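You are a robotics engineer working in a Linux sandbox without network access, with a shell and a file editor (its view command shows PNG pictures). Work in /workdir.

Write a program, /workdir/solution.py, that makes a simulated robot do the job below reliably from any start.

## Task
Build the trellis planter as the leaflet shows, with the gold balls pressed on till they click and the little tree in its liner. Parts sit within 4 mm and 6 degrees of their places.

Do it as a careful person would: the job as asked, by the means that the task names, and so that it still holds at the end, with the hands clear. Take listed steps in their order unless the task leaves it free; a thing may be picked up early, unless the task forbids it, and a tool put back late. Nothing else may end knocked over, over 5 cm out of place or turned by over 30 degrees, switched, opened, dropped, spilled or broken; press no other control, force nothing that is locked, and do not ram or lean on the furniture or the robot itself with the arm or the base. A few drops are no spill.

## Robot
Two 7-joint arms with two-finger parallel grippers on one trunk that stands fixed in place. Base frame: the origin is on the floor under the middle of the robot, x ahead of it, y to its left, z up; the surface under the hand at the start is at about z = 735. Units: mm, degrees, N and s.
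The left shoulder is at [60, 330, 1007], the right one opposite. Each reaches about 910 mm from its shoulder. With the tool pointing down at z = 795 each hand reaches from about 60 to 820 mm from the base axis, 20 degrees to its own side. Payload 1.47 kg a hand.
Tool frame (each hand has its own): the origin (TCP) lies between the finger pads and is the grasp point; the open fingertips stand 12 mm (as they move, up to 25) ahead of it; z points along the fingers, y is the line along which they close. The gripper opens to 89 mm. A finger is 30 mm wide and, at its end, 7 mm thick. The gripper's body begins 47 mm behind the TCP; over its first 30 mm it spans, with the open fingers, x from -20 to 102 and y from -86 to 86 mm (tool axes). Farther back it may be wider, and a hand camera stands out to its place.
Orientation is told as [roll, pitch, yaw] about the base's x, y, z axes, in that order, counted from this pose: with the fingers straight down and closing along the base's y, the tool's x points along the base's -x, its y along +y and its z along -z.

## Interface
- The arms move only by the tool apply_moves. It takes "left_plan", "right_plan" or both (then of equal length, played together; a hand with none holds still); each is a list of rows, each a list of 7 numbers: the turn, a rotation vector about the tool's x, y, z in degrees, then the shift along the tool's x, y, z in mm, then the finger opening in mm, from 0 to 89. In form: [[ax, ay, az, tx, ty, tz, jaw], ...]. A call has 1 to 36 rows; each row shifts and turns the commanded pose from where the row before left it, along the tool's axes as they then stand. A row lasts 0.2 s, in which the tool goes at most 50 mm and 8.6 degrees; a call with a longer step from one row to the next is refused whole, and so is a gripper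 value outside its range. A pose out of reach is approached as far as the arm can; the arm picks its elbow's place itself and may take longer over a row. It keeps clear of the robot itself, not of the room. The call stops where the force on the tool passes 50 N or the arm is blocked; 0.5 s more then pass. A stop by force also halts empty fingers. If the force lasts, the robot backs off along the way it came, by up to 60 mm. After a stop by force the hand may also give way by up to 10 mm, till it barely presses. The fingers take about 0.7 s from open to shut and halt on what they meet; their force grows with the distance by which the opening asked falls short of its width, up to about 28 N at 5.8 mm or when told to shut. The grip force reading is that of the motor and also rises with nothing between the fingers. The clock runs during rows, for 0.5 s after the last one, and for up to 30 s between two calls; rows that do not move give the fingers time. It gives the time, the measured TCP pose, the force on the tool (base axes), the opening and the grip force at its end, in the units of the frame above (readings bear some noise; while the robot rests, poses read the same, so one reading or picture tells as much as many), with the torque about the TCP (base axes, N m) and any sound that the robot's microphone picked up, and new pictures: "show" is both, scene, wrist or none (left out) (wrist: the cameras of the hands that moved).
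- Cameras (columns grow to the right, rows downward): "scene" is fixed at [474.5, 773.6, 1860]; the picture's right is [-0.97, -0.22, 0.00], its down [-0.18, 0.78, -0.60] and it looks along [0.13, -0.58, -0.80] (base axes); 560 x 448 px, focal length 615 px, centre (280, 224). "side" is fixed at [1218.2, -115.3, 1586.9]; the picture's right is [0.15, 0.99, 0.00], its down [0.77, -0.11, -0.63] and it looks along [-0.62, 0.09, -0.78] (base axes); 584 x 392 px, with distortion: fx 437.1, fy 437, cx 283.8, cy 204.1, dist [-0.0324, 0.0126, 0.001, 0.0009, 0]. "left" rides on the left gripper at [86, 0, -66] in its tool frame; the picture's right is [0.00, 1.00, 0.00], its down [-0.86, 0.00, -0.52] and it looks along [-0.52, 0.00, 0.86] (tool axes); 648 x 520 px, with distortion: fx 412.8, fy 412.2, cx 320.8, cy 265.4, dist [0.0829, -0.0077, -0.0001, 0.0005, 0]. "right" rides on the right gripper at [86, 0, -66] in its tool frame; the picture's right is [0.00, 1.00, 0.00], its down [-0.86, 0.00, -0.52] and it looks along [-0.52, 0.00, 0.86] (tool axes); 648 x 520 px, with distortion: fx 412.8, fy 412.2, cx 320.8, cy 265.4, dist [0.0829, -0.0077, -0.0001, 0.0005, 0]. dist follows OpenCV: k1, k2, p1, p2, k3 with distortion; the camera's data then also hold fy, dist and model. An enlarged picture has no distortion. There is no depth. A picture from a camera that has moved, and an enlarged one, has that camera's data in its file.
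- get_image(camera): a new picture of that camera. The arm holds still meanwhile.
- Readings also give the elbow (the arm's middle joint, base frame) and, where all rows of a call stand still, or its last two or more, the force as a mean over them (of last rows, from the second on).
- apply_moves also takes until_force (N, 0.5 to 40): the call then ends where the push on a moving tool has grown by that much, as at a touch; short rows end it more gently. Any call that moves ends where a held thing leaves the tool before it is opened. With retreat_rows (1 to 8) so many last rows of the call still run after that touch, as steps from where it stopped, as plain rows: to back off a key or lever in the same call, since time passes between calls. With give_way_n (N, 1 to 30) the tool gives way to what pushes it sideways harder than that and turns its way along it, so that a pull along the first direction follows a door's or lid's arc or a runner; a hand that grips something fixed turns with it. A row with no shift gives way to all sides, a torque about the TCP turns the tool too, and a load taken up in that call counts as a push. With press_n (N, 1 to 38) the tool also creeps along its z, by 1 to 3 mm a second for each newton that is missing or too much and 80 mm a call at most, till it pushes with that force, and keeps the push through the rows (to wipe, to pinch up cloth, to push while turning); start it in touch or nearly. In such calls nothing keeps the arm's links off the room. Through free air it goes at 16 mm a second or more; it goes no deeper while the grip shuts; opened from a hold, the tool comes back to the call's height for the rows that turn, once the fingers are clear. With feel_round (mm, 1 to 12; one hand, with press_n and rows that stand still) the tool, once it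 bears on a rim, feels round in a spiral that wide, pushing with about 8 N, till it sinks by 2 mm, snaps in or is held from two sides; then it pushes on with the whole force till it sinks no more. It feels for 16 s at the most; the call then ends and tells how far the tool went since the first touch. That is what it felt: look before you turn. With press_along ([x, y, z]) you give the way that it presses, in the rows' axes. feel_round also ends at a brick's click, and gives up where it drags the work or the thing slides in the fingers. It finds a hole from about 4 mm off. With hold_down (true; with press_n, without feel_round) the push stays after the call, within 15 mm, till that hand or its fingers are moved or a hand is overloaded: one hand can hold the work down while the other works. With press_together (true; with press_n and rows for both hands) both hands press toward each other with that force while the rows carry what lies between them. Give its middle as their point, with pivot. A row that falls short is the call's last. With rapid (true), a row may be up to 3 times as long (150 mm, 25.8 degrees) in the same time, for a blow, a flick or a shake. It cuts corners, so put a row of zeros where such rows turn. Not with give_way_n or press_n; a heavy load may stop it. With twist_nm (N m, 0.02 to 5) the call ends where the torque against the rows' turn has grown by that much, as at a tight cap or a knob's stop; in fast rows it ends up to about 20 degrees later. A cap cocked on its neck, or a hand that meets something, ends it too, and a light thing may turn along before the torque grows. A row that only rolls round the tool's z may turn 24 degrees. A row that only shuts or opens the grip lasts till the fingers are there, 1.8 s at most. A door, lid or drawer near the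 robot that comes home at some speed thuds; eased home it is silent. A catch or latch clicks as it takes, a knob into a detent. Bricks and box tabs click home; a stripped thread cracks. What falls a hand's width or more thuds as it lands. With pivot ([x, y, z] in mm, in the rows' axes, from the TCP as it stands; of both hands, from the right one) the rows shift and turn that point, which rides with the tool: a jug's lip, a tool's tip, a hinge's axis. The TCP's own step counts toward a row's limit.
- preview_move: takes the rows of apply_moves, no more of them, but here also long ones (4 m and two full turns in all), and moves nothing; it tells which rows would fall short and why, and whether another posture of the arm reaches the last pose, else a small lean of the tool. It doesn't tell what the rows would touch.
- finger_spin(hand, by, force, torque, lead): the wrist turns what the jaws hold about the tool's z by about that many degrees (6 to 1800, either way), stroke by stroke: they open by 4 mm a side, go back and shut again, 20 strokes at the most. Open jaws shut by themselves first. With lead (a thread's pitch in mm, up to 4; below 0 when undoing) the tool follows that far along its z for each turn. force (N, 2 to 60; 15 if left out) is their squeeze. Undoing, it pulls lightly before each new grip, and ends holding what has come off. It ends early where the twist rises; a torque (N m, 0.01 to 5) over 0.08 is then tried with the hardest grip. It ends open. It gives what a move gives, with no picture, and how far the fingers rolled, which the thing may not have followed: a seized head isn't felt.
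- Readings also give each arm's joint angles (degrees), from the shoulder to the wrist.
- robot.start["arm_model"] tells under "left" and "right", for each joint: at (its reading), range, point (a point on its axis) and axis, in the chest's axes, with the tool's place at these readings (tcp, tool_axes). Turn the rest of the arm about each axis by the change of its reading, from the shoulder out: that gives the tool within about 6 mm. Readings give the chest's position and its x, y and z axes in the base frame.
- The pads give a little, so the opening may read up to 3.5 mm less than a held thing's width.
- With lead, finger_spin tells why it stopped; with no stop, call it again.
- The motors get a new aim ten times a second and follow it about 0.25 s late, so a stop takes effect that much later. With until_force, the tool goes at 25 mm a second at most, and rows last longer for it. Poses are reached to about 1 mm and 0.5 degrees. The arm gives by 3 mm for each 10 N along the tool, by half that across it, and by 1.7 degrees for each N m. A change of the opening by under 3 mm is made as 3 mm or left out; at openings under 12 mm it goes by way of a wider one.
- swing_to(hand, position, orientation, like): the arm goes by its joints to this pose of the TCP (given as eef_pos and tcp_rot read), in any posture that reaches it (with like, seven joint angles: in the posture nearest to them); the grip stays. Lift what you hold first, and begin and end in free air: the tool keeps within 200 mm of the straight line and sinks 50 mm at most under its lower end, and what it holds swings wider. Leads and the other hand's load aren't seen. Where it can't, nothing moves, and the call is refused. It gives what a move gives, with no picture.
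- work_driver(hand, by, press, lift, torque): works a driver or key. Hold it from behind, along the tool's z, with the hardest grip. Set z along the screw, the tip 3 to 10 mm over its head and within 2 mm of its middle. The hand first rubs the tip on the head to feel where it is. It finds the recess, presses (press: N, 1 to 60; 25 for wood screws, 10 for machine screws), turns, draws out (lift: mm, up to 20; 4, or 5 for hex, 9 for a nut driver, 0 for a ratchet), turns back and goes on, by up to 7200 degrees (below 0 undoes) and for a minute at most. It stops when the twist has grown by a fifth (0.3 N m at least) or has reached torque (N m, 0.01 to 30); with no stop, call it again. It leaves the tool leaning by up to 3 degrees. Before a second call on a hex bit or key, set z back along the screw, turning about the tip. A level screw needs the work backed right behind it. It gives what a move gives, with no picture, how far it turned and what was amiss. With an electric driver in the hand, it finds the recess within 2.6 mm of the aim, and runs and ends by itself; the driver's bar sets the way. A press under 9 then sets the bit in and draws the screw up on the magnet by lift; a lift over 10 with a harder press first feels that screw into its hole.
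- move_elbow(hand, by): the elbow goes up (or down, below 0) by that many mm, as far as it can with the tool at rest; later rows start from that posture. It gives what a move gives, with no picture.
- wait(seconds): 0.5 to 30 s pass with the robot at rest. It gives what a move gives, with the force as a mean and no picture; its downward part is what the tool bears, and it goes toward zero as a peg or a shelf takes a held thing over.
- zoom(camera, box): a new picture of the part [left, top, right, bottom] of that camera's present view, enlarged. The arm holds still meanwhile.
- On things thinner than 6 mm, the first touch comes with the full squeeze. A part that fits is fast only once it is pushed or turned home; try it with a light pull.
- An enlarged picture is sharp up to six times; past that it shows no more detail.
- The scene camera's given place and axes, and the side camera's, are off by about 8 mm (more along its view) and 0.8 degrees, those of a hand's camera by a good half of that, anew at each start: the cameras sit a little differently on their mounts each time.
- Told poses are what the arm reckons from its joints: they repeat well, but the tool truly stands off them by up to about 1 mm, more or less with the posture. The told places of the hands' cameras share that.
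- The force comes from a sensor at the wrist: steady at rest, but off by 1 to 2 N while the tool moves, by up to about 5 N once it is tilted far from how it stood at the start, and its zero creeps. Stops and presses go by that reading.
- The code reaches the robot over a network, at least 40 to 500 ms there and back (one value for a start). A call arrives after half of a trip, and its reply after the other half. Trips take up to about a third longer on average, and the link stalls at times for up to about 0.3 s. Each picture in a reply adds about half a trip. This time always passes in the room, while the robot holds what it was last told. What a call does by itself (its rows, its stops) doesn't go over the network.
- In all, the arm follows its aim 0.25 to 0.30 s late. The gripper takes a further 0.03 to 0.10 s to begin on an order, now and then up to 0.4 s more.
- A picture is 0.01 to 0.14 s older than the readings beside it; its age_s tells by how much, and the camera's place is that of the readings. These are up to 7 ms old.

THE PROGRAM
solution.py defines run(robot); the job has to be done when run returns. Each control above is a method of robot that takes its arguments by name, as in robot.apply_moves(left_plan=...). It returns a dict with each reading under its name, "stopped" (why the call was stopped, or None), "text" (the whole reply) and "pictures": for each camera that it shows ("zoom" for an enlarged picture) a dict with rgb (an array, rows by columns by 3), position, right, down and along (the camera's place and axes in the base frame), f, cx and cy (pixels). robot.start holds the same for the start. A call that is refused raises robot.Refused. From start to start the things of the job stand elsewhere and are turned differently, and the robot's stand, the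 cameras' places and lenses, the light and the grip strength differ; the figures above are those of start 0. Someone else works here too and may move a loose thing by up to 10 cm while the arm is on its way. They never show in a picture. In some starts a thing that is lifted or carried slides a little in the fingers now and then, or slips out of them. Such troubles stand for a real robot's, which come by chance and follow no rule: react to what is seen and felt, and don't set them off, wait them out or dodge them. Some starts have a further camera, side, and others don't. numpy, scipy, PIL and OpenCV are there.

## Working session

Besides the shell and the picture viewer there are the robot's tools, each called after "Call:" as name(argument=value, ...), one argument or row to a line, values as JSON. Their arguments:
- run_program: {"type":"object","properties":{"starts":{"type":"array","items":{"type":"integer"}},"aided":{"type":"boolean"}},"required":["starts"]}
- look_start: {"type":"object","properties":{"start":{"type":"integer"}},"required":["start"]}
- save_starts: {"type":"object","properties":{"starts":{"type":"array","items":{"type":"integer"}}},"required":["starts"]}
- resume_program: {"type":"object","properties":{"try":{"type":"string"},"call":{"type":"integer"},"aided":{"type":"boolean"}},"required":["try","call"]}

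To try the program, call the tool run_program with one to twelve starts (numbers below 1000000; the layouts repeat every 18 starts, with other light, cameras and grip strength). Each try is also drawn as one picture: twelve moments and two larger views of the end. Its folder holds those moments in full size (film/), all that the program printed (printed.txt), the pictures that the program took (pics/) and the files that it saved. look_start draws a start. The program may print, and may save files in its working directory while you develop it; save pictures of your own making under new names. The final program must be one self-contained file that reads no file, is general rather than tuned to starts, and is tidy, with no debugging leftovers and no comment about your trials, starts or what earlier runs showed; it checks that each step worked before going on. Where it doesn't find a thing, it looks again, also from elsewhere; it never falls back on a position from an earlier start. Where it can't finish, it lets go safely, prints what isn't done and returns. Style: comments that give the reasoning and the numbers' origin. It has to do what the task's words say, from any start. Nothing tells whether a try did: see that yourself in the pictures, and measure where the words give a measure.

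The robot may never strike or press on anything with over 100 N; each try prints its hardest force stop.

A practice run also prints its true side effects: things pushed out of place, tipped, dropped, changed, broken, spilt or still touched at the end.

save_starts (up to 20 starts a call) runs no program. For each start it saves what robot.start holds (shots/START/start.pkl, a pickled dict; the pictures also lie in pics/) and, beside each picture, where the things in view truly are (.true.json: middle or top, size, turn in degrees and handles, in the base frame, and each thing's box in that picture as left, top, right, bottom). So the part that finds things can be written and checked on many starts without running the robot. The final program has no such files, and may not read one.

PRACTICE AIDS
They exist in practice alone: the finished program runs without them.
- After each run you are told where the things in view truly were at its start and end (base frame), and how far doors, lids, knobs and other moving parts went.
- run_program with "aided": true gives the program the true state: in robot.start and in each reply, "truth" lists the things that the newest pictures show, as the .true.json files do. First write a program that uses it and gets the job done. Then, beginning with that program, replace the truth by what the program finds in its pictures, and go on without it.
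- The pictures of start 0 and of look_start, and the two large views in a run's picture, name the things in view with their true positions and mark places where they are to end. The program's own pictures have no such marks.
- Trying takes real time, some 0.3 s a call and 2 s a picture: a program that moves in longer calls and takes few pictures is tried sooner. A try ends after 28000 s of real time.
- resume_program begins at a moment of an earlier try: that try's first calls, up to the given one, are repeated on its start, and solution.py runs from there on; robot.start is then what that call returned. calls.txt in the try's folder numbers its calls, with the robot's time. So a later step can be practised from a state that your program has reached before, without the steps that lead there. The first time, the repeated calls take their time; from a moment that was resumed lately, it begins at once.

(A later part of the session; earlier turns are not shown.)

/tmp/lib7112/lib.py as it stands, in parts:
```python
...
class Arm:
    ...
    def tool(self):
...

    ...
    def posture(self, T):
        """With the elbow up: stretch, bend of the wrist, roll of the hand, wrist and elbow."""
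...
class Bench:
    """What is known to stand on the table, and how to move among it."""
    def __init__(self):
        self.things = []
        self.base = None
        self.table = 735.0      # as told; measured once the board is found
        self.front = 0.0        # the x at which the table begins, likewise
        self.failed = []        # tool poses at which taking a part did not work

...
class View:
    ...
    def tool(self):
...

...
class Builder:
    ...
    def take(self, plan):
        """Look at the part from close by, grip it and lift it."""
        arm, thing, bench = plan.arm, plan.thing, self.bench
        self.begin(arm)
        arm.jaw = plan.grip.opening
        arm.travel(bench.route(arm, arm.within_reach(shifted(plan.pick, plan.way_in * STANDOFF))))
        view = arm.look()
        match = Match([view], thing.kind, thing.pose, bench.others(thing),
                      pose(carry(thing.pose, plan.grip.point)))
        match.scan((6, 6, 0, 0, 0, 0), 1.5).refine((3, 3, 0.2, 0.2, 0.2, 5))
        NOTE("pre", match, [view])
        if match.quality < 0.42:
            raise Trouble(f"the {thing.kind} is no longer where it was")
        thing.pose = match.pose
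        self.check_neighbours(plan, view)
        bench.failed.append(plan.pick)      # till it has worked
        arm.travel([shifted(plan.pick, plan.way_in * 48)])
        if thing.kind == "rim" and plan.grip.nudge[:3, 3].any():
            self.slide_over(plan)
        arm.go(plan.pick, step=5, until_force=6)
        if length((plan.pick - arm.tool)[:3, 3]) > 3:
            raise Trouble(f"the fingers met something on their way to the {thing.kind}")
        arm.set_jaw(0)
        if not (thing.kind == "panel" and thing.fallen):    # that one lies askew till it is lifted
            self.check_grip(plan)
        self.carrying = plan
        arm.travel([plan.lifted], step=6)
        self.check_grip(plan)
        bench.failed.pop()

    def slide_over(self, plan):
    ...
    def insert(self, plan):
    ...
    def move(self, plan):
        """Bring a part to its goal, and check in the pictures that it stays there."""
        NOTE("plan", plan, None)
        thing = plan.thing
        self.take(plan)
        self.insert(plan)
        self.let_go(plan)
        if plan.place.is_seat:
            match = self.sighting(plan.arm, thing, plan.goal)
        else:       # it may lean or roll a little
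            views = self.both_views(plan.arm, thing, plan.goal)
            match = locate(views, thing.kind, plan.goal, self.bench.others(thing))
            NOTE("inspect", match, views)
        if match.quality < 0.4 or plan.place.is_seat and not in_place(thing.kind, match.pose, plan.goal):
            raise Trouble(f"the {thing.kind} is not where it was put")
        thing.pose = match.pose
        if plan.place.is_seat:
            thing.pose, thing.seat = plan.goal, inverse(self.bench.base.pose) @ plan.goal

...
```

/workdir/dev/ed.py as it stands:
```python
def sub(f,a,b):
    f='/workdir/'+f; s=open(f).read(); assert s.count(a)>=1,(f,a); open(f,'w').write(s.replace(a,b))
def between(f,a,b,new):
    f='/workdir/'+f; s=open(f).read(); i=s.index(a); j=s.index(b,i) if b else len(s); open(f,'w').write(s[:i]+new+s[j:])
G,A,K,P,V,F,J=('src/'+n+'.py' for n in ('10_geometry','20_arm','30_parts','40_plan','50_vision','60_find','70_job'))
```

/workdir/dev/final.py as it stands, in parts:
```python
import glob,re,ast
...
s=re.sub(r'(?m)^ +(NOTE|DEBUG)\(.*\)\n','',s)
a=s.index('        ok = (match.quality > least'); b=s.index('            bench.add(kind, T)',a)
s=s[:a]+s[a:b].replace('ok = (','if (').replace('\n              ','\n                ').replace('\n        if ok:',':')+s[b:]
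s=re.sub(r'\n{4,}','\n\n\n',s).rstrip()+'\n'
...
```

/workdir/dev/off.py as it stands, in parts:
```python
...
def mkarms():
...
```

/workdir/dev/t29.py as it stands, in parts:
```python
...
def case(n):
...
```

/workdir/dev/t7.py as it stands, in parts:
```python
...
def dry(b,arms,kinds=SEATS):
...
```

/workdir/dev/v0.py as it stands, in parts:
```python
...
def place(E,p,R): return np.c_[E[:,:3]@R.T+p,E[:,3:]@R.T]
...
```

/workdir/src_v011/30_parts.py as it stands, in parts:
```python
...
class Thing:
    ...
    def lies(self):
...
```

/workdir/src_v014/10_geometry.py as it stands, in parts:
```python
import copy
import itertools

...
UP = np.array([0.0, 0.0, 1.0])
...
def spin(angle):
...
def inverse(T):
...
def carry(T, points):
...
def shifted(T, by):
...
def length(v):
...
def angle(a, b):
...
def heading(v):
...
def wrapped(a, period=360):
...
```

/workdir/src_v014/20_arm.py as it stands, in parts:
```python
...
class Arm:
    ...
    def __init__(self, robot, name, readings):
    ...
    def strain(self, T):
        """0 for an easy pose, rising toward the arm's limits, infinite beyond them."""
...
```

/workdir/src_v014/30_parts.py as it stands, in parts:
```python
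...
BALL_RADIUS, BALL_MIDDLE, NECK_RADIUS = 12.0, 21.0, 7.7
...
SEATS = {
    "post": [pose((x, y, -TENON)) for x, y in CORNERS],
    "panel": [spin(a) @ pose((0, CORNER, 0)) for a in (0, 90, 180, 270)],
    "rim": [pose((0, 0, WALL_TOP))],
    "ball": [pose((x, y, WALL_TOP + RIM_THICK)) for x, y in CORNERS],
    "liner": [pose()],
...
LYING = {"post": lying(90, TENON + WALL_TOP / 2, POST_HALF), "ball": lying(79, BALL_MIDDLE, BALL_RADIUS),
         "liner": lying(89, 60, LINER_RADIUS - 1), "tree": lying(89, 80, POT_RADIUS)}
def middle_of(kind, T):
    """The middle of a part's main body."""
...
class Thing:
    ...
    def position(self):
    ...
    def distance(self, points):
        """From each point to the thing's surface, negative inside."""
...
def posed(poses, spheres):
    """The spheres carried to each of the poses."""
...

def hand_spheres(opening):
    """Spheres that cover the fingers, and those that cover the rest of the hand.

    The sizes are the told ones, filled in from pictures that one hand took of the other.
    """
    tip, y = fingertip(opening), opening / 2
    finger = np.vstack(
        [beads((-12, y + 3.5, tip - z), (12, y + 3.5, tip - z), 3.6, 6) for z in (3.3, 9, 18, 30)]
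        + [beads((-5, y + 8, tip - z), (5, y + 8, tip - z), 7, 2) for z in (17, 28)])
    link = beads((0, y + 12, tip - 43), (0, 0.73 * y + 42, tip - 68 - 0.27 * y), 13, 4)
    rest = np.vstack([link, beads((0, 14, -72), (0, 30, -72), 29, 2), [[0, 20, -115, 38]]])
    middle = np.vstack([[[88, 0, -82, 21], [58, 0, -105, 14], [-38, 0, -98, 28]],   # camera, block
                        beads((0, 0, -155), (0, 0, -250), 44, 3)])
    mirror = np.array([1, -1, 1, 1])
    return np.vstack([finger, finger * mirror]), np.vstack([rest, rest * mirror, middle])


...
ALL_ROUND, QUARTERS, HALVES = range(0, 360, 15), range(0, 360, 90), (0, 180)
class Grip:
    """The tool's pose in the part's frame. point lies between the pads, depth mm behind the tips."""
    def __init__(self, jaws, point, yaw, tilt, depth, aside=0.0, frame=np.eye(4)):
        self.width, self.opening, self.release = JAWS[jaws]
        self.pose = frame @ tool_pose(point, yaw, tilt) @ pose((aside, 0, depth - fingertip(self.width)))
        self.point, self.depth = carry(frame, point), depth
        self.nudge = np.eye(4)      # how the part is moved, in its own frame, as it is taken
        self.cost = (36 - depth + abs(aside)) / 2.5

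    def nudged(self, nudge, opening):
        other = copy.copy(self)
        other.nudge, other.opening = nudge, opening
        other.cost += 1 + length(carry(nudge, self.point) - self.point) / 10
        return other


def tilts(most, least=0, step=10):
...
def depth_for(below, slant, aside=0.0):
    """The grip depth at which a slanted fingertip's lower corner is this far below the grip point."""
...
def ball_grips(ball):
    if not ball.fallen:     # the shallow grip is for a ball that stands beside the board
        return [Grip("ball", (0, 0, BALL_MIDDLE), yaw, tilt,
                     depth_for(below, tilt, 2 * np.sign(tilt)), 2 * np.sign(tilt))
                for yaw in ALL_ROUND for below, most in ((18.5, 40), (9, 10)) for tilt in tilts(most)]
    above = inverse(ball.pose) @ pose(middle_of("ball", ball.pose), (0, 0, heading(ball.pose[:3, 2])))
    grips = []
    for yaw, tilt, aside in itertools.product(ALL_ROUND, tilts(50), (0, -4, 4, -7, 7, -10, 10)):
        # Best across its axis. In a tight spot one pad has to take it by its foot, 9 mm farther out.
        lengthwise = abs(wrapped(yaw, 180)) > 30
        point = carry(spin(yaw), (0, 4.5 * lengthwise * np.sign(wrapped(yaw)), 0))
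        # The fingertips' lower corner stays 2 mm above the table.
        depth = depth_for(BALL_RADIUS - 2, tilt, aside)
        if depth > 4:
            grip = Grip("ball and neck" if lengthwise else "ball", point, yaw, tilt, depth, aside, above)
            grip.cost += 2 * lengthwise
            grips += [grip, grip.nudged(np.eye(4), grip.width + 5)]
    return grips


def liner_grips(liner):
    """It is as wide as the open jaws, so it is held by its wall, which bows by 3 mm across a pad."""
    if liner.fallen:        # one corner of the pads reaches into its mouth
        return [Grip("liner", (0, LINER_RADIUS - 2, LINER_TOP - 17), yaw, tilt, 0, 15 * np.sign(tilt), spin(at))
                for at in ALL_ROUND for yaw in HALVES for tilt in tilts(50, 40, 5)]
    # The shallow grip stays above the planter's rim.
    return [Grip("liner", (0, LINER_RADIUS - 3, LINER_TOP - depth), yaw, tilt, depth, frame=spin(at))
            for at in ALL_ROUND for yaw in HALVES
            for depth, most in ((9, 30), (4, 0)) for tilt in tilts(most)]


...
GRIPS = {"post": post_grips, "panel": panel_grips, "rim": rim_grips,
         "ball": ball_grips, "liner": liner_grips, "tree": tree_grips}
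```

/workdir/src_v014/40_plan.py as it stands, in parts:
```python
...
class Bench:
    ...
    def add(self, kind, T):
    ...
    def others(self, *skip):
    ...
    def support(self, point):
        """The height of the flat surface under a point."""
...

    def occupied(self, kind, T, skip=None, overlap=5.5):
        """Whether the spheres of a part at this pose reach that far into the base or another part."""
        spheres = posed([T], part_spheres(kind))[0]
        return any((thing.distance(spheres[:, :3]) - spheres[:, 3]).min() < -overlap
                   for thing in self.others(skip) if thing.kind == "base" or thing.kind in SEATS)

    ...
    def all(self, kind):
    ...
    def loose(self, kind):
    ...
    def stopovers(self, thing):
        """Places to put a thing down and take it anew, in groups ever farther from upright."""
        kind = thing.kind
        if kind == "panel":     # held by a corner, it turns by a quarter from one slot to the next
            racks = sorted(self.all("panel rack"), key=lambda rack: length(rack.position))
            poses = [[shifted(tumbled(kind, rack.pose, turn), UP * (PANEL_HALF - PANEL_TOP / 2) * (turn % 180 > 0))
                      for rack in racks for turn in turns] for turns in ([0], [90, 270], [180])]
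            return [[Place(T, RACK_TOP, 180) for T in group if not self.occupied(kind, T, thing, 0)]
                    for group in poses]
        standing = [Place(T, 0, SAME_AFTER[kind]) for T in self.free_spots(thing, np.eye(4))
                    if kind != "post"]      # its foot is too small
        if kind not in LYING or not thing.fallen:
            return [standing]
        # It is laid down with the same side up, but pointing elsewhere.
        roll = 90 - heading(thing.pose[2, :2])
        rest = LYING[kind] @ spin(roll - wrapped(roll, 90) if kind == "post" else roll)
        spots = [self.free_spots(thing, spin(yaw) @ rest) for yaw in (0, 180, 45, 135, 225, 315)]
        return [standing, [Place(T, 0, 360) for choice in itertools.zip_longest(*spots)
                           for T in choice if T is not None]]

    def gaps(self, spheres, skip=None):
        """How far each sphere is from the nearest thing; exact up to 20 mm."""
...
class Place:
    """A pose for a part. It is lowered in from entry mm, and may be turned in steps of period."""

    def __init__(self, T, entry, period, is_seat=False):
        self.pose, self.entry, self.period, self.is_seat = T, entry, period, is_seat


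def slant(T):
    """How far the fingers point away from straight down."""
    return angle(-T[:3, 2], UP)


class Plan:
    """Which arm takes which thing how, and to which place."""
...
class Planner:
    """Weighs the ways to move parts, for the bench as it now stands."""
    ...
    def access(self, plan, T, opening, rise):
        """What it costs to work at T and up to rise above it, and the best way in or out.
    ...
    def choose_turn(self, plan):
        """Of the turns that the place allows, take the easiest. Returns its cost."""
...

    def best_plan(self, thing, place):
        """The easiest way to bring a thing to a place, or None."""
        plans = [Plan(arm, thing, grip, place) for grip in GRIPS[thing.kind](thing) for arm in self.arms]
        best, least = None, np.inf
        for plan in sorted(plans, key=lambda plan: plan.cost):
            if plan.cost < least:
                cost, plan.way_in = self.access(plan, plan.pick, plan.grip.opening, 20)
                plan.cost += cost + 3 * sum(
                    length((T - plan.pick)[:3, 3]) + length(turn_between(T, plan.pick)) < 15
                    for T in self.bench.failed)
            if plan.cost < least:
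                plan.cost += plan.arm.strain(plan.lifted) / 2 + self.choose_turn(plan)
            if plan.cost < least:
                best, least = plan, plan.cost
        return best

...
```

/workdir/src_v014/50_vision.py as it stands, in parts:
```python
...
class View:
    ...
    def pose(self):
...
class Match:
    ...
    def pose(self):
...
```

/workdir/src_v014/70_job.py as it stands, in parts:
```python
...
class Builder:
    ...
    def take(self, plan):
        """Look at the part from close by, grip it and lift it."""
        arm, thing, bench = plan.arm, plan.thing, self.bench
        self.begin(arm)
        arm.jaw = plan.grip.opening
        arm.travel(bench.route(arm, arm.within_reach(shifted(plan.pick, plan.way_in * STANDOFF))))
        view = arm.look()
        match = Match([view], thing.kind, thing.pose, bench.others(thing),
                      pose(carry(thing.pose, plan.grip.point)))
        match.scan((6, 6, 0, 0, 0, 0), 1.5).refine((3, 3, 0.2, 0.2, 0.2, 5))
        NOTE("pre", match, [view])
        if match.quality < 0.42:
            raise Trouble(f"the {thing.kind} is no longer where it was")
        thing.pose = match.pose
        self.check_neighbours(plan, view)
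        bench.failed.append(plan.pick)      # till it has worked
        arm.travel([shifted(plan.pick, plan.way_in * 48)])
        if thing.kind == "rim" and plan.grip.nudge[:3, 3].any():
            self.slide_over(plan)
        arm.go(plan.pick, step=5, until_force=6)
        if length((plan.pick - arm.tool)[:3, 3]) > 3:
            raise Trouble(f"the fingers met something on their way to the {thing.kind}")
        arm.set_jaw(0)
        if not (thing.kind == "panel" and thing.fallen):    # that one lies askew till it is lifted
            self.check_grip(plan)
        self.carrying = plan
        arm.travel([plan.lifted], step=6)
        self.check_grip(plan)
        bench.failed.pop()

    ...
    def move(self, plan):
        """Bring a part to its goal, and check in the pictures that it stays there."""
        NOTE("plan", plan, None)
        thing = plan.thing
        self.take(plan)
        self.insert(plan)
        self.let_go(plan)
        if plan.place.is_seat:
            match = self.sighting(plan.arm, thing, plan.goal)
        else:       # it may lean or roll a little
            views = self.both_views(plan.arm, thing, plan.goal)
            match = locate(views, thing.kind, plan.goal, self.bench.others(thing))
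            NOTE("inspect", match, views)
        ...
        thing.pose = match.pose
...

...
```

View /tmp/a.png

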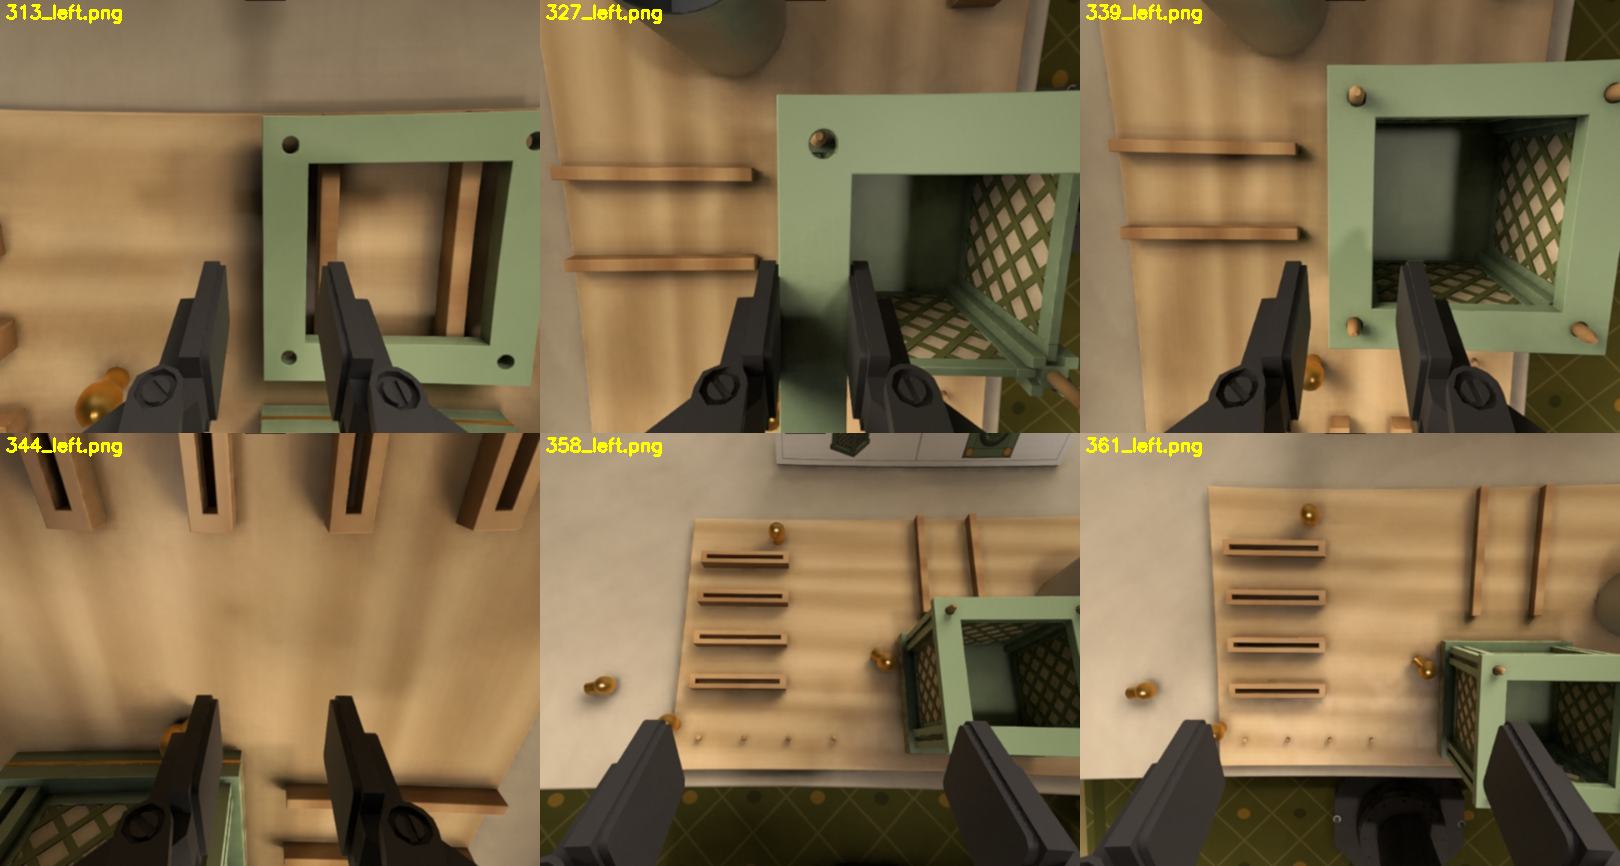

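```bash
cd /workdir/dev && python3 - <<'E'
from ed import *
sub(K,'tilts(50), (0, -4, 4, -7, 7, -10, 10)):','tilts(45, step=5), range(-9, 10, 3)):')
sub(K,'''        # The fingertips' lower corner stays 2 mm above the table.
        depth = depth_for(BALL_RADIUS - 2, tilt, aside)
        if depth > 4:''','''        # The fingertips' lower corner only just clears the table.
        depth = depth_for(BALL_RADIUS - 1.2, tilt, aside)
        if depth > 2:''')
sub(K,'grip.cost += 2 * lengthwise\n','grip.cost += 2 * lengthwise + max(6 - depth, 0)\n')
sub(P,'''    return angle(-T[:3, 2], UP)
''','''    return np.degrees(np.arccos(min(max(-T[2, 2], -1), 1)))
''')
sub(P,'''    def occupied(self''','''    def settled(self, kind, T):
        """T, set onto its support if it is a ball's: that is too small for pictures to tell its height well."""
        lowest = min(T[:3, 3], middle_of(kind, T) - BALL_RADIUS * UP, key=lambda point: point[2])
        afloat = lowest[2] - self.support(lowest)
        return shifted(T, -afloat * UP) if kind == "ball" and abs(afloat) < 4.5 else T

    def occupied(self''')
sub(F,'''        if ok:
            bench.add(kind, T)''','''        if ok:
            bench.add(kind, bench.settled(kind, T))''')
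sub(J,'''        thing.pose = match.pose
        if plan.place.is_seat:
            thing.pose, thing.seat = plan.goal, inverse(self.bench.base.pose) @ plan.goal
''','''        if plan.place.is_seat:
            thing.pose, thing.seat = plan.goal, inverse(self.bench.base.pose) @ plan.goal
        else:
            thing.pose = self.bench.settled(thing.kind, match.pose)
''')
s=open('final.py').read().replace("'            bench.add(kind, T)'","'            bench.add(kind, bench'"); open('final.py','w').write(s)
E
cat > t30.py <<'E'
"""ball against the base"""
from t29 import *
for n in map(int,sys.argv[1:]):
    b,t=case(n); rng=np.random.default_rng(n); side=rng.choice([90,90,90,180,270])
    while True:
        g=rng.uniform(0,12); p=carry(b.base.pose@spin(side),(86+g,rng.uniform(-80,80),-22)); T=pose(p,(0,0,rng.uniform(0,360)))@LYING['ball']
        s=posed([T],np.array([[0,0,21,12],[0,0,5,6.5]]))[0]
        if min((x.distance(s[:,:3])-s[:,3]).min() for x in b.others(t))>-0.2: break
    t.pose=T; t0=time.time(); o=io.StringIO()
    with contextlib.redirect_stdout(o): dry(b,list(mkarms().values()),['ball'])
    print(n,'OK  ' if not b.loose('ball') else 'FAIL',side,'y0',b.base.position[1],'gap %.1f'%g,p[:2],'%.0f'%heading(T[:3,2]),o.getvalue()[:110],'cpu %.0f'%(time.time()-t0),flush=True)
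E
export OMP_NUM_THREADS=1; (timeout 500 python3 t30.py $(seq 0 2 39) > /tmp/o1.txt & timeout 500 python3 t30.py $(seq 1 2 39) > /tmp/o2.txt; wait); cat /tmp/o[12].txt
```

```text
0 OK   270 y0 -10.0 gap 9.8 [ 681.  -105.8] 128 ba>spot[ 660. -310.] r 0/0 10.8; ba*>spot[ 704.6 -174.6] r 25/25 17.5 d6; ba*>spot[ 690. -160.] l 24/57 27.7 d cpu 377
1 OK   90 y0 90.0 gap 11.4 [671.9 187.4] -108 ba*>spot[645.4 254.6] l 25/25 18.2 d5; ba*>spot[660. 240.] l 19/61 27.5 d4; ba l 0/0 10.1;  cpu 97
3 OK   270 y0 -10.0 gap 2.8 [663.2 -98.8] 120 ba>spot[ 750. -280.] r 0/0 10.8; ba*>spot[ 645.4 -174.6] r 24/24 28.8 d2; ba*>spot[ 660. -160.] r 14/64 20.6 d cpu 327
```

```bash
cd /workdir/dev && python3 - <<'E'
from ed import *
between(K,'    above = inverse(ball.pose) @ pose(middle_of("ball"','def liner_grips','''    above = inverse(ball.pose) @ pose(middle_of("ball", ball.pose), (0, 0, heading(ball.pose[:3, 2])))
    grips = []
    for yaw, tilt, aside in itertools.product(ALL_ROUND, tilts(45, step=5), range(-9, 10, 3)):
        # It is best held across its axis. In a tight spot one pad has to take it by its foot,
        # 9 mm farther out, or the pads' very edges have to do.
        lengthwise = abs(wrapped(yaw, 180)) > 30
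        point = carry(spin(yaw), (0, 4.5 * lengthwise * np.sign(wrapped(yaw)), 0))
        depth = depth_for(BALL_RADIUS - 1.2, tilt, aside)       # the fingertips only just clear the table
        if depth > 2:
            grip = Grip("ball and neck" if lengthwise else "ball", point, yaw, tilt, depth, aside, above)
            narrow = grip.nudged(np.eye(4), grip.width + 5)
            firm = not lengthwise and depth > 4 and abs(aside) < 7 and tilt % 10 == 0
            grips += [grip if firm else grip.as_makeshift(), narrow.as_makeshift()]
    return grips


''')
sub(K,'''        self.cost = (36 - depth + abs(aside)) / 2.5
''','''        self.cost = (36 - depth + abs(aside)) / 2.5
        self.firm = True

    def as_makeshift(self):
        """Mark this as a last resort, good only to get a part out into the open as it lies."""
        self.firm = False
        self.cost += 10 + max(6 - self.depth, 0)
        return self
''')
sub(K,'def hand_spheres(opening):','@functools.cache\ndef hand_spheres(opening):')
sub(G,'import itertools','import functools\nimport itertools')
sub(P,'''    def best_plan(self, thing, place):
        """The easiest way to bring a thing to a place, or None."""
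        plans = [Plan(arm, thing, grip, place) for grip in GRIPS[thing.kind](thing) for arm in self.arms]
''','''    def open_grips(self, thing):
        """The grips for which the hand has room where the thing is."""
        key = thing, thing.pose.tobytes()
        if key not in self.weighed:
            grips = GRIPS[thing.kind](thing)
            hands = np.vstack([posed([thing.pose @ grip.nudge @ grip.pose], np.vstack(hand_spheres(grip.opening)))
                               for grip in grips])
            self.weighed[key] = list(itertools.compress(grips, self.bench.gaps(hands, thing).min(1) > 0.5))
        return self.weighed[key]

    def best_plan(self, thing, place):
        """The easiest way to bring a thing to a place, or None."""
        stays_down = Thing(thing.kind, place.pose).fallen
        plans = [Plan(arm, thing, grip, place) for grip in self.open_grips(thing) for arm in self.arms
                 if grip.firm or stays_down]
''')
E
export OMP_NUM_THREADS=1; (timeout 500 python3 t30.py $(seq 0 2 39) > /tmp/o1.txt & timeout 500 python3 t30.py $(seq 1 2 39) > /tmp/o2.txt; wait); cat /tmp/o[12].txt | sed 's/ba\*>spot//g' | cut -c1-190
```

```text
0 OK   270 y0 -10.0 gap 9.8 [ 681.  -105.8] 128 ba>spot[ 660. -310.] r 0/0 10.8; [ 704.6 -145.4] r 14/15 33.6 d5; [ 750. -220.] r 30/48 25.7 d cpu 40
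2 OK   270 y0 -10.0 gap 7.2 [ 651.6 -103.2] -22 ba>spot[750. 110.] l 29/29 12.4; [ 645.4 -145.4] r 24/24 27.8 d5; [ 660. -160.] r 30/48 20.3 d cpu 67
4 OK   180 y0 -10.0 gap 6.1 [522.9 -86.2] -61 [ 660.  -139.4] l 25/25 28.6 d6; [ 660. -160.] r 20/58 18.0 d6; ba r 0/0 10.1;  cpu 8
6 OK   90 y0 -110.0 gap 11.8 [593.8 -12.2] 153 [630.   19.4] l 25/25 27.8 d5; [630.  40.] l 19/59 18.6 d6; ba l 0/0 10.1;  cpu 15
8 OK   180 y0 -60.0 gap 11.8 [517.2 -31. ] -166 [630.  90.] l 40/39 18.8 d4; ba l 0/0 11.4;  cpu 4
10 OK   180 y0 90.0 gap 2.5 [526.5  37.4] -36 [ 645.4 -224.6] r 24/24 31.5 d4; [ 660. -210.] r 9/69 19.9 d9; ba r 19/19 13.6;  cpu 16
12 OK   180 y0 90.0 gap 11.4 [517.6 139.7] -25 [615.4 225.4] l 19/19 38.1 d3; [630. 240.] l 19/58 18.2 d6; ba l 0/0 10.1;  cpu 15
14 OK   90 y0 -10.0 gap 4.3 [582.6  80.3] -140 [644.6 125.4] l 24/24 32.4 d4; [630. 140.] l 39/40 20.1 d4; ba r 9/10 12.2;  cpu 17
16 OK   90 y0 40.0 gap 5.2 [679.9 131.2] 35 [690.  169.4] l 30/29 18.1 d6; [690. 190.] l 20/58 18.7 d6; ba l 0/0 10.1;  cpu 10
18 OK   270 y0 -10.0 gap 8.6 [ 579.9 -104.6] -60 ba>spot[ 690. -190.] r 0/0 10.8; [ 660.  -289.4] r 29/29 18.0 d6; [ 660. -310.] r 39/40 19.7 d cpu 14
20 OK   270 y0 -10.0 gap 5.5 [ 554.5 -101.5] 98 [615.4 125.4] r 24/24 32.7 d4; [630. 140.] l 19/59 18.6 d6; ba l 0/0 10.1;  cpu 12
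22 OK   180 y0 -10.0 gap 10.0 [519.   61.8] 110 [630.  119.4] r 25/24 27.7 d6; [630. 140.] l 19/59 18.6 d6; ba l 0/0 10.1;  cpu 14
24 OK   90 y0 -110.0 gap 6.8 [603.9 -17.2] -135 [615.4  54.6] r 25/25 28.5 d6; [630.  40.] r 9/69 22.7 d7; ba r 0/0 10.4;  cpu 13
26 OK   270 y0 -60.0 gap 2.8 [ 545.8 -148.8] 167 [630.   69.4] r 25/25 28.9 d5; [630.  90.] l 19/59 18.6 d6; ba l 0/0 11.4;  cpu 12
28 OK   180 y0 90.0 gap 10.6 [518.4  47.5] -78 [630.  219.4] l 19/19 28.7 d5; [630. 240.] l 20/58 18.1 d6; ba l 0/0 10.1;  cpu 10
30 OK   90 y0 90.0 gap 9.4 [556.2 185.4] 28 [630.  219.4] l 24/24 28.6 d5; [630. 240.] l 20/58 18.1 d6; ba l 0/0 10.1;  cpu 11
32 FAIL 270 y0 -10.0 gap 6.9 [ 595.3 -102.9] 26 [644.6 125.4] l 19/19 37.1 d3; TROUBLE no clear way for the arm cpu 19
34 OK   90 y0 40.0 gap 10.5 [656.2 136.5] 144 [660.  169.4] l 25/25 27.5 d6; [660. 190.] l 20/58 18.3 d6; ba l 0/0 10.1;  cpu 12
36 OK   90 y0 -10.0 gap 10.5 [655.6  86.5] -39 [645.4 125.4] l 24/24 29.5 d5; [660. 140.] l 19/58 18.3 d6; ba l 0/0 10.1;  cpu 14
38 OK   90 y0 -10.0 gap 11.2 [688.7  87.2] -149 [704.6 125.4] l 14/14 27.7 d6; [690. 140.] l 20/58 19.7 d6; ba l 0/0 10.1;  cpu 17
1 OK   90 y0 90.0 gap 11.4 [671.9 187.4] -108 [645.4 225.4] l 19/20 34.6 d4; [660. 240.] l 19/58 18.4 d6; ba l 0/0 10.1;  cpu 13
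3 OK   270 y0 -10.0 gap 2.8 [663.2 -98.8] 120 ba>spot[ 750. -280.] r 0/0 10.8; [ 645.4 -174.6] r 24/24 36.8 d2; [ 660. -160.] r 9/70 21.4 d7 cpu 21
5 OK   180 y0 90.0 gap 9.7 [519.3  87.5] 13 [615.4 225.4] r 24/24 31.0 d5; [630. 240.] l 19/58 18.2 d6; ba l 0/0 10.1;  cpu 12
7 OK   270 y0 -10.0 gap 10.8 [ 659.1 -106.8] -9 ba>spot[ 750. -190.] r 0/0 10.8; [ 660.  -229.4] r 19/19 33.0 d4; [ 660. -250.] r 20/58 18.5 d cpu 19
9 OK   90 y0 -10.0 gap 3.4 [598.5  79.4] -170 [644.6 125.4] l 25/25 31.2 d4; [630. 140.] l 39/40 20.1 d4; ba r 9/10 12.2;  cpu 13
11 OK   90 y0 -10.0 gap 6.0 [598.8  82. ] -80 [615.4 125.4] l 24/24 33.0 d4; [630. 140.] l 19/59 18.6 d6; ba l 0/0 10.1;  cpu 14
13 OK   270 y0 -10.0 gap 10.3 [ 664.8 -106.3] 4 [ 660.  -139.4] r 19/19 33.8 d4; [ 660. -160.] r 20/58 18.3 d6; ba r 9/10 12.1;  cpu 10
15 OK   270 y0 -60.0 gap 9.8 [ 590.1 -155.8] -74 [ 630.  -279.4] r 29/29 18.0 d6; [ 630. -300.] r 30/48 18.8 d6; ba r 0/0 10.1;  cpu 10
17 OK   180 y0 90.0 gap 1.9 [527.1  80.8] 43 [ 645.4 -194.6] r 24/24 36.4 d2; [ 660. -180.] r 9/69 19.9 d8; ba r 0/0 10.1;  cpu 19
19 OK   90 y0 90.0 gap 11.1 [651.2 187.1] -68 [645.4 225.4] l 19/19 19.4 d5; [660. 240.] l 19/58 18.4 d6; ba l 0/0 10.1;  cpu 14
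21 OK   90 y0 -10.0 gap 7.3 [581.4  83.3] -58 [615.4 125.4] l 24/24 28.4 d5; [630. 140.] l 19/59 18.6 d6; ba l 0/0 10.1;  cpu 14
23 OK   90 y0 90.0 gap 7.7 [674.4 183.7] -49 [645.4 225.4] l 24/24 29.7 d5; [660. 240.] l 19/58 18.4 d6; ba l 0/0 10.1;  cpu 14
25 FAIL 90 y0 -10.0 gap 0.0 [664.1  76. ] -93 TROUBLE neither hand can take a ball from where it is cpu 12
27 OK   90 y0 -10.0 gap 3.8 [675.6  79.8] 26 [690.  119.4] l 24/24 32.1 d4; [690. 140.] l 20/58 18.6 d6; ba l 9/10 12.5;  cpu 10
29 OK   270 y0 -10.0 gap 6.1 [ 618.1 -102.1] 5 ba>spot[ 660. -310.] r 0/0 5.6; [ 645.4 -145.4] r 24/25 28.7 d5; [660. 140.] r 19/59 18.8 d6;  cpu 58
31 OK   90 y0 -10.0 gap 8.1 [688.7  84.1] -72 [675.4 125.4] l 29/29 19.4 d7; [690. 140.] l 19/59 18.7 d6; ba l 0/0 10.1;  cpu 15
33 OK   270 y0 -60.0 gap 6.8 [ 680.3 -152.8] 2 ba>spot[750.  60.] r 19/19 12.1; [ 690.  -189.4] r 24/25 33.0 d4; [ 690. -210.] r 20/58 17.9 d cpu 22
35 OK   90 y0 90.0 gap 5.5 [545.4 181.5] -109 [644.6 225.4] l 29/30 20.4 d7; [630. 240.] l 20/58 18.5 d6; ba l 0/0 10.1;  cpu 15
37 OK   90 y0 90.0 gap 7.9 [684.  183.9] 163 [690.  219.4] l 14/14 29.5 d6; [690. 240.] l 20/58 18.7 d6; ba l 0/0 10.1;  cpu 11
39 OK   270 y0 -10.0 gap 6.5 [ 556.7 -102.5] 20 [ 645.4 -295.4] r 24/24 29.1 d5; [ 660. -310.] r 19/59 19.9 d6; ba r 0/0 10.2;  cpu 12
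```

```bash
cd /workdir/dev && python3 - <<'E'
from ed import *
sub(K,'        if depth > 2:\n','        if depth > 0:\n')
sub(J,'        bench.failed.append(plan.pick)      # till it has worked\n','')
sub(J,'        bench.failed.pop()\n','')
sub(J,'''        thing = plan.thing
        self.take(plan)
        self.insert(plan)
''','''        thing = plan.thing
        self.bench.failed.append(plan.pick)     # till it has worked
        self.take(plan)
        self.insert(plan)
        self.bench.failed.pop()
''')
sub(P,'# tool poses at which taking a part did not work','# grips, as tool poses, with which a move did not work')
E
cat > /tmp/dbg.py <<'E'
import sys; sys.path.insert(0,'/workdir/dev'); sys.argv=['x']
from t29 import *
import lib
r0=Bench.route
def r(s,arm,goal,load=None):
    try: return r0(s,arm,goal,load)
    except Trouble:
        print('load',bool(load),'start',arm.tool[:3,3],'goal',goal[:3,3],arm.posture(goal)[:3],arm.posture(arm.tool)[:3],file=sys.stderr); raise
Bench.route=r
sys.argv=['x','32','25']; exec(open('/workdir/dev/t30.py').read())
E
python3 /tmp/dbg.py
```

```text
32 FAIL 270 y0 -10.0 gap 6.9 [ 595.3 -102.9] 26 ba*>spot[644.6 125.4] l 19/19 37.1 d3; TROUBLE no clear way for the arm cpu 20
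25 FAIL 90 y0 -10.0 gap 0.0 [664.1  76. ] -93 TROUBLE neither hand can take a ball from where it is cpu 12load True start [ 586.4 -116.2  804.7] goal [645.5 135.8 798.7] (631.8639544562875, np.float64(102.37230865631335), 2.9785421249363493) (630.3415696295614, np.float64(85.71855686805866), -74.49907024997526)
```

```bash
cd /workdir/dev && cat > t31.py <<'E'
from t29 import *
arms=list(mkarms().values())
for x in (600,640,664,680):
  for g in (-1,0,1,2.5):
    row=''
    for h in (-93,-98,-50,-140,-10):
        b,t=case(25); t.pose=pose((x,76+g,745),(0,0,h))@LYING['ball']; pl=Planner(b,arms)
        gs=pl.open_grips(t); ok=[k.depth for k in gs if pl.access(Plan(arms[0],t,k,Place(t.pose,0,360)),t.pose@k.pose,k.opening,20)[0]<np.inf]
        row+=' %3d/%3d d%.1f'%(len(ok),len(gs),max(ok,default=-9))
    print(x,g,row,flush=True)
print([t.position for t in b.all('ball')])
E
python3 t31.py
```

```text
600 -1   10/ 10 d2.1   7/  7 d2.1   8/  8 d0.7   7/  7 d0.7   9/  9 d2.1
600 0   14/ 16 d2.1  13/ 14 d2.1  14/ 16 d2.1  12/ 12 d2.1  15/ 17 d2.1
600 1   18/ 23 d2.1  17/ 22 d2.1  22/ 25 d2.1  17/ 19 d2.1  21/ 27 d2.1
600 2.5   28/ 37 d3.5  29/ 39 d3.5  31/ 42 d3.5  26/ 35 d3.5  31/ 42 d3.5
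640 -1   10/ 10 d2.1   7/  7 d2.1   8/  8 d0.7   7/  7 d0.7   9/  9 d2.1
640 0   14/ 16 d2.1  13/ 13 d2.1  14/ 16 d2.1  12/ 12 d2.1  15/ 15 d2.1
640 1   19/ 24 d2.1  17/ 20 d2.1  22/ 24 d2.1  17/ 19 d2.1  21/ 25 d2.1
640 2.5   30/ 37 d3.5  27/ 35 d3.5  33/ 42 d3.5  28/ 35 d3.5  29/ 38 d3.5
664 -1   12/ 14 d2.1  11/ 11 d2.1  12/ 14 d2.1  11/ 13 d2.1   9/  9 d2.1
664 0   17/ 20 d3.5  16/ 16 d2.1  18/ 22 d3.3  16/ 18 d3.3  15/ 15 d2.1
664 1   22/ 27 d3.5  20/ 23 d2.1  26/ 29 d3.5  21/ 24 d3.5  21/ 25 d2.1
664 2.5   30/ 39 d3.8  31/ 40 d3.5  34/ 43 d3.8  30/ 37 d3.8  31/ 40 d3.5
680 -1   46/101 d9.0  44/ 97 d6.9  42/ 62 d6.5  40/ 95 d5.5  42/ 59 d6.9
680 0   52/110 d9.0  51/107 d6.9  48/ 70 d6.9  46/106 d6.5  51/ 68 d6.9
680 1   61/126 d9.0  59/122 d6.9  60/ 80 d7.3  58/121 d6.9  58/ 82 d7.3
680 2.5   75/140 d9.0  75/146 d9.1  65/ 93 d9.1  72/139 d7.3  66/ 96 d7.3
[array([683.6,  98.8, 753. ]), array([673., -68., 876.]), array([557.,  48., 876.]), array([557., -68., 876.])]
```

```bash
cd /workdir/dev && cat > /tmp/dbg.py <<'E'
import sys; sys.path.insert(0,'/workdir/dev'); sys.argv=['x']
from t29 import *
arms=list(mkarms().values())
b,t=case(25); t.pose=pose((664.1,76.0,745),(0,0,-3))@LYING['ball']; print(heading(t.pose[:3,2])); pl=Planner(b,arms)
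print(len(pl.open_grips(t)))
import collections; why=[]
for g in ball_grips(t):
    s=posed([t.pose@g.pose],np.vstack(hand_spheres(g.opening)))[0]
    w=sorted((round((x.distance(s[:,:3])-s[:,3]).min(),1),x.kind) for x in b.others(t) if length(x.position-t.position)<200)[:3]
    if w[0][0]>-1: why.append((w,round(g.depth,1),round(slant(t.pose@g.pose)),g.opening,pl.access(Plan(arms[0],t,g,Place(t.pose,0,360)),t.pose@g.pose,g.opening,20)[0],arms[0].posture(t.pose@g.pose)[:3]))
for w in sorted(why,key=lambda w:-w[0][0][0])[:8]: print(str(w).replace('np.float64',''))
E
python3 /tmp/dbg.py
```

```text
-93.0
14
([((2.7), 'board'), ((3.9), 'base'), ((10.3), 'post')], (0.3), 30, 38, (1.5531855588538368), (549.1798075331709, (59.16986038342734), 81.67018237243043))
([((2.6), 'base'), ((2.6), 'board'), ((8.2), 'rim')], (2.1), 25, 38, (1.5641161475764191), (551.310785076405, (58.676083928564665), 86.57322671776785))
([((2.6), 'board'), ((5.9), 'base'), ((11.5), 'rim')], (0.7), 25, 38, (1.5641161475764191), (550.7698071842433, (58.747566414104256), 86.2700962196739))
([((2.5), 'base'), ((2.6), 'board'), ((11.0), 'rim')], (0.7), 25, 38, (1.5879978219387672), (522.1481677828609, (47.59791745023064), 98.81181198386543))
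([((2.1), 'board'), ((3.8), 'base'), ((10.0), 'post')], (0.3), 30, 29, (1.645711699845621), (549.1798075331709, (59.16986038342734), 81.67018237243043))
([((2.0), 'board'), ((2.6), 'base'), ((8.2), 'rim')], (2.1), 25, 29, (1.660946057783269), (551.310785076405, (58.676083928564665), 86.57322671776785))
([((2.0), 'board'), ((5.9), 'base'), ((11.5), 'rim')], (0.7), 25, 29, (1.660946057783269), (550.7698071842433, (58.747566414104256), 86.2700962196739))
([((2.0), 'board'), ((3.1), 'base'), ((11.0), 'rim')], (0.7), 25, 29, (1.660946057783269), (522.1481677828609, (47.59791745023064), 98.81181198386543))
```

```bash
cd /workdir/dev && cat >> /tmp/dbg.py <<'E'
for pl_ in b.stopovers(t)[1][:4]:
    p=pl.best_plan(t,pl_); print(pl_.pose[:3,3],p and p.cost)
g=pl.open_grips(t)[0]
for g in pl.open_grips(t)[:14]:
    p=Plan(arms[0],t,g,b.stopovers(t)[1][0]); print(p.cost,p.arm.strain(p.lifted),pl.choose_turn(p))
dry(b,arms,['ball'])
E
python3 /tmp/dbg.py | tail -20; python3 t30.py 25; grep -n "depth > " ../src/30_parts.py
```

```text
([((2.0), 'board'), ((3.1), 'base'), ((11.0), 'rim')], (0.7), 25, 29, (1.660946057783269), (522.1481677828609, (47.59791745023064), 98.81181198386543))
[660.  160.6 753. ] 34.035880261839736
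[660.  119.4 753. ] None
[645.4 154.6 753. ] 35.23157404761082
[645.4 125.4 753. ] None
32.78711818081147 0.0 1.603715036741293
33.78711818081147 0.0 1.603715036741293
33.78441352898274 0.0 1.6113489309295383
34.78441352898274 0.0 1.6113489309295383
30.84677917830939 0.0 1.6249849359539288
31.84677917830939 0.0 1.6249849359539288
34.00527134256038 0.0 1.6249849359539288
35.00527134256038 0.0 1.6249849359539288
34.78441352898274 0.0 1.6113489309295383
34.00527134256038 0.0 1.6249849359539288
35.00527134256038 0.0 1.6249849359539288
33.32321338589839 0.0 1.606639853197631
34.32321338589839 0.0 1.606639853197631
35.00527134256038 0.0 1.6249849359539288
TROUBLE neither hand can take a ball from where it is25 FAIL 90 y0 -10.0 gap 0.0 [664.1  76. ] -93 TROUBLE neither hand can take a ball from where it is cpu 12
223:             for depth in (17, depth_for(POST_HALF - 3, 90 - abs(tilt))) if depth > -3]
294:        if depth > 0:
297:            firm = not lengthwise and depth > 4 and abs(aside) < 7 and tilt % 10 == 0
```

```bash
cd /workdir/dev && cat > /tmp/dbg.py <<'E'
import sys; sys.path.insert(0,'/workdir/dev'); sys.argv=['x']
from t29 import *
arms=list(mkarms().values())
b,t=case(25); t.pose=pose((664.1,76.0,745),(0,0,-3))@LYING['ball']; pl=Planner(b,arms)
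print([(x.kind,x.position.round().tolist()) for x in b.things if x.seat is None and x.kind in SEATS])
for place in b.stopovers(t)[1][:12]:
    p=pl.best_plan(t,place); print(middle_of('ball',place.pose),'%.0f'%heading(place.pose[:3,2]),p and round(p.cost,1),end=' | ')
    before,t.pose=t.pose,place.pose
    print([(q and round(q.cost,1)) for q in (pl.best_plan(t,s) for s in b.stopovers(t)[0])]); t.pose=before
E
python3 /tmp/dbg.py | sed 's/np.float64//g'
```

```text
[('liner', [701.0, -160.0, 745.0]), ('tree', [735.0, -342.0, 745.0]), ('ball', [665.0, 97.0, 753.0])]
[660. 140. 757.] -90 34.0 | [None, None, None, None]
[660. 140. 757.] 90 None | [(18.3), (18.6), (25.9), None]
[660. 140. 757.] -45 35.2 | [None, None, None, None]
[660. 140. 757.] 45 None | [(18.3), (18.6), (20.2), None]
[660. 140. 757.] 135 None | [(19.4), (19.8), (22.3), None]
[660. 140. 757.] -135 34.6 | [None, None, None, None]
[750. 110. 757.] -90 34.8 | [None, None, None, None]
[750. 110. 757.] 90 None | [(18.7), (18.6), None, (20.3)]
[750. 110. 757.] -45 34.9 | [None, None, None, None]
[750. 110. 757.] 45 None | [None, None, None, None]
[750. 110. 757.] 135 None | [(19.6), (19.6), None, (26.9)]
[750. 110. 757.] -135 None | [None, None, None, None]
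```

```bash
cd /workdir/dev && python3 - <<'E'
from ed import *
sub(P,'''        # It is laid down with the same side up, but pointing elsewhere.''','''        # It is laid down with the same side up, but pointing elsewhere. That may take two moves.''')
sub(P,'''        return [standing, [Place(T, 0, 360) for choice in itertools.zip_longest(*spots)
                           for T in choice if T is not None]]''','''        laid = [Place(T, 0, 360) for choice in itertools.zip_longest(*spots) for T in choice if T is not None]
        return [standing, laid, laid[:6]]''')
E
export OMP_NUM_THREADS=1; python3 t30.py 25;  (timeout 450 python3 t29.py $(seq 200 2 299) > /tmp/o1.txt & timeout 450 python3 t29.py $(seq 201 2 299) > /tmp/o2.txt; wait); cat /tmp/o[12].txt | wc -l; grep -h -E "FAIL" /tmp/o[12].txt
```

```text
25 OK   90 y0 -10.0 gap 0.0 [664.1  76. ] -93 ba*>spot[660.  160.6] l 24/24 34.0 d2; ba*>spot[660.  119.4] l 0/0 24.1 d11; ba*>spot[660. 140.] l 20/58 18.3  cpu 34
100
210 FAIL [584.2 123.4 757. ] -158 ba*>spot[584.2 192.8] l 19/20 28.0 d6; TROUBLE no clear way for the arm cpu 11
250 FAIL [703.5  20.7 757. ] -72 TROUBLE neither hand can take a ball from where it is cpu 1
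272 FAIL [706.3  60.9 757. ] -107 TROUBLE neither hand can take a ball from where it is cpu 2
282 FAIL [729.1  12.7 757. ] -178 TROUBLE neither hand can take a ball from where it is cpu 2
253 FAIL [702.  -70.1 757. ] 167 TROUBLE neither hand can take a ball from where it is cpu 3
```

```bash
cd /workdir/dev && python3 - <<'E'
from ed import *
sub(P,'''        # It is laid down with the same side up, but pointing elsewhere. That may take two moves.''','''        # It is laid down with the same side up, but pointing elsewhere; if need be, first just anyhow.''')
sub(P,'''        laid = [Place(T, 0, 360) for choice in itertools.zip_longest(*spots) for T in choice if T is not None]
        return [standing, laid, laid[:6]]''','''        laid = [T for choice in itertools.zip_longest(*spots) for T in choice if T is not None]
        return [standing] + [[Place(T, 0, 360, anyhow=anyhow) for T in laid] for anyhow in (False, True)]''')
sub(P,'''        stays_down = Thing(thing.kind, place.pose).fallen
''','')
sub(P,'if grip.firm or stays_down]','if grip.firm or place.anyhow]')
sub(P,'''    def __init__(self, T, entry, period, is_seat=False):
        self.pose, self.entry, self.period, self.is_seat = T, entry, period, is_seat
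''','''    def __init__(self, T, entry, period, is_seat=False, anyhow=False):
        self.pose, self.entry, self.period, self.is_seat = T, entry, period, is_seat
        self.anyhow = anyhow        # whether a makeshift grip will do to get the part here
''')
E
export OMP_NUM_THREADS=1; (python3 t30.py 25 32 0 2 3 12 17 & python3 t29.py 210 0 2 4 6 12 32; wait) | sed 's/ba\*>spot//g' | cut -c1-190
```

```text
210 OK   [584.2 123.4 757. ] -158 [674.6 225.4] l 9/10 14.6 d8; [660. 240.] l 20/58 18.6 d6; ba l 0/0 10.1;  cpu 18
25 OK   90 y0 -10.0 gap 0.0 [664.1  76. ] -93 [660.  160.6] l 24/24 34.0 d2; [645.4 125.4] l 0/0 14.2 d11; [660. 140.] l 19/58 18.3  cpu 22
0 OK   [635.9 189.4 757. ] -80 [635.9 158.8] l 0/0 13.6 d11; [635.9 179.4] l 20/58 18.2 d6; ba l 0/0 10.1;  cpu 17
2 OK   [644.9 451.5 747. ] 156 [644.9 441.5] l 19/58 18.5 d6; ba l 9/10 12.5;  cpu 3
32 OK   270 y0 -10.0 gap 6.9 [ 595.3 -102.9] 26 [ 645.4 -235.4] r 19/19 36.4 d3; [ 674.6 -264.6] r 0/0 14.8 d11; [ 660. -250.] r 30/48 cpu 18
4 OK   [532.5 227.2 757. ] 46 [630.  119.4] l 0/0 13.7 d11; [630. 140.] l 19/59 18.6 d6; ba l 0/0 10.1;  cpu 12
6 OK   [593.5 380.  747. ] 138 [593.5 270. ] l 39/40 19.7 d4; ba l 0/0 10.1;  cpu 2
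0 FAIL 270 y0 -10.0 gap 9.8 [ 681.  -105.8] 128 ba>spot[ 750. -160.] r 0/0 10.8; [ 645.4 -234.6] r 25/25 40.0 d1; TROUBLE no clear way for the arm cpu 17
12 OK   [545.2  87.6 757. ] -7 [630.  260.6] l 29/29 28.8 d6; [615.4 225.4] l 0/0 14.6 d11; [630. 240.] l 19/58 18.2 d6; ba l 0/0 10.1;  cpu 23
32 OK   [600.3 276.4 757. ] -100 [660.  160.6] l 0/0 24.8 d11; [645.4 154.6] l 0/0 13.7 d11; [ 630. -160.] l 9/69 21.3 d7; ba r 9/10 12.1;  cpu 16
2 OK   270 y0 -10.0 gap 7.2 [ 651.6 -103.2] -22 ba>spot[ 750. -280.] r 0/0 10.8; [ 660.  -139.4] r 19/19 32.4 d4; [ 674.6 -145.4] r 0/0 14.4 d cpu 72
3 OK   270 y0 -10.0 gap 2.8 [663.2 -98.8] 120 ba>spot[ 750. -280.] r 0/0 10.8; [ 660.  -180.6] r 29/29 30.0 d4; [ 645.4 -174.6] r 0/0 14.4 d cpu 43
12 OK   180 y0 90.0 gap 11.4 [517.6 139.7] -25 [644.6 225.4] l 19/19 20.0 d5; [630. 240.] l 20/58 18.5 d6; ba l 0/0 10.1;  cpu 10
17 OK   180 y0 90.0 gap 1.9 [527.1  80.8] 43 [630.  260.6] l 24/24 35.1 d2; [615.4 225.4] l 0/0 14.6 d11; [630. 240.] l 19/58 18.2  cpu 21
```

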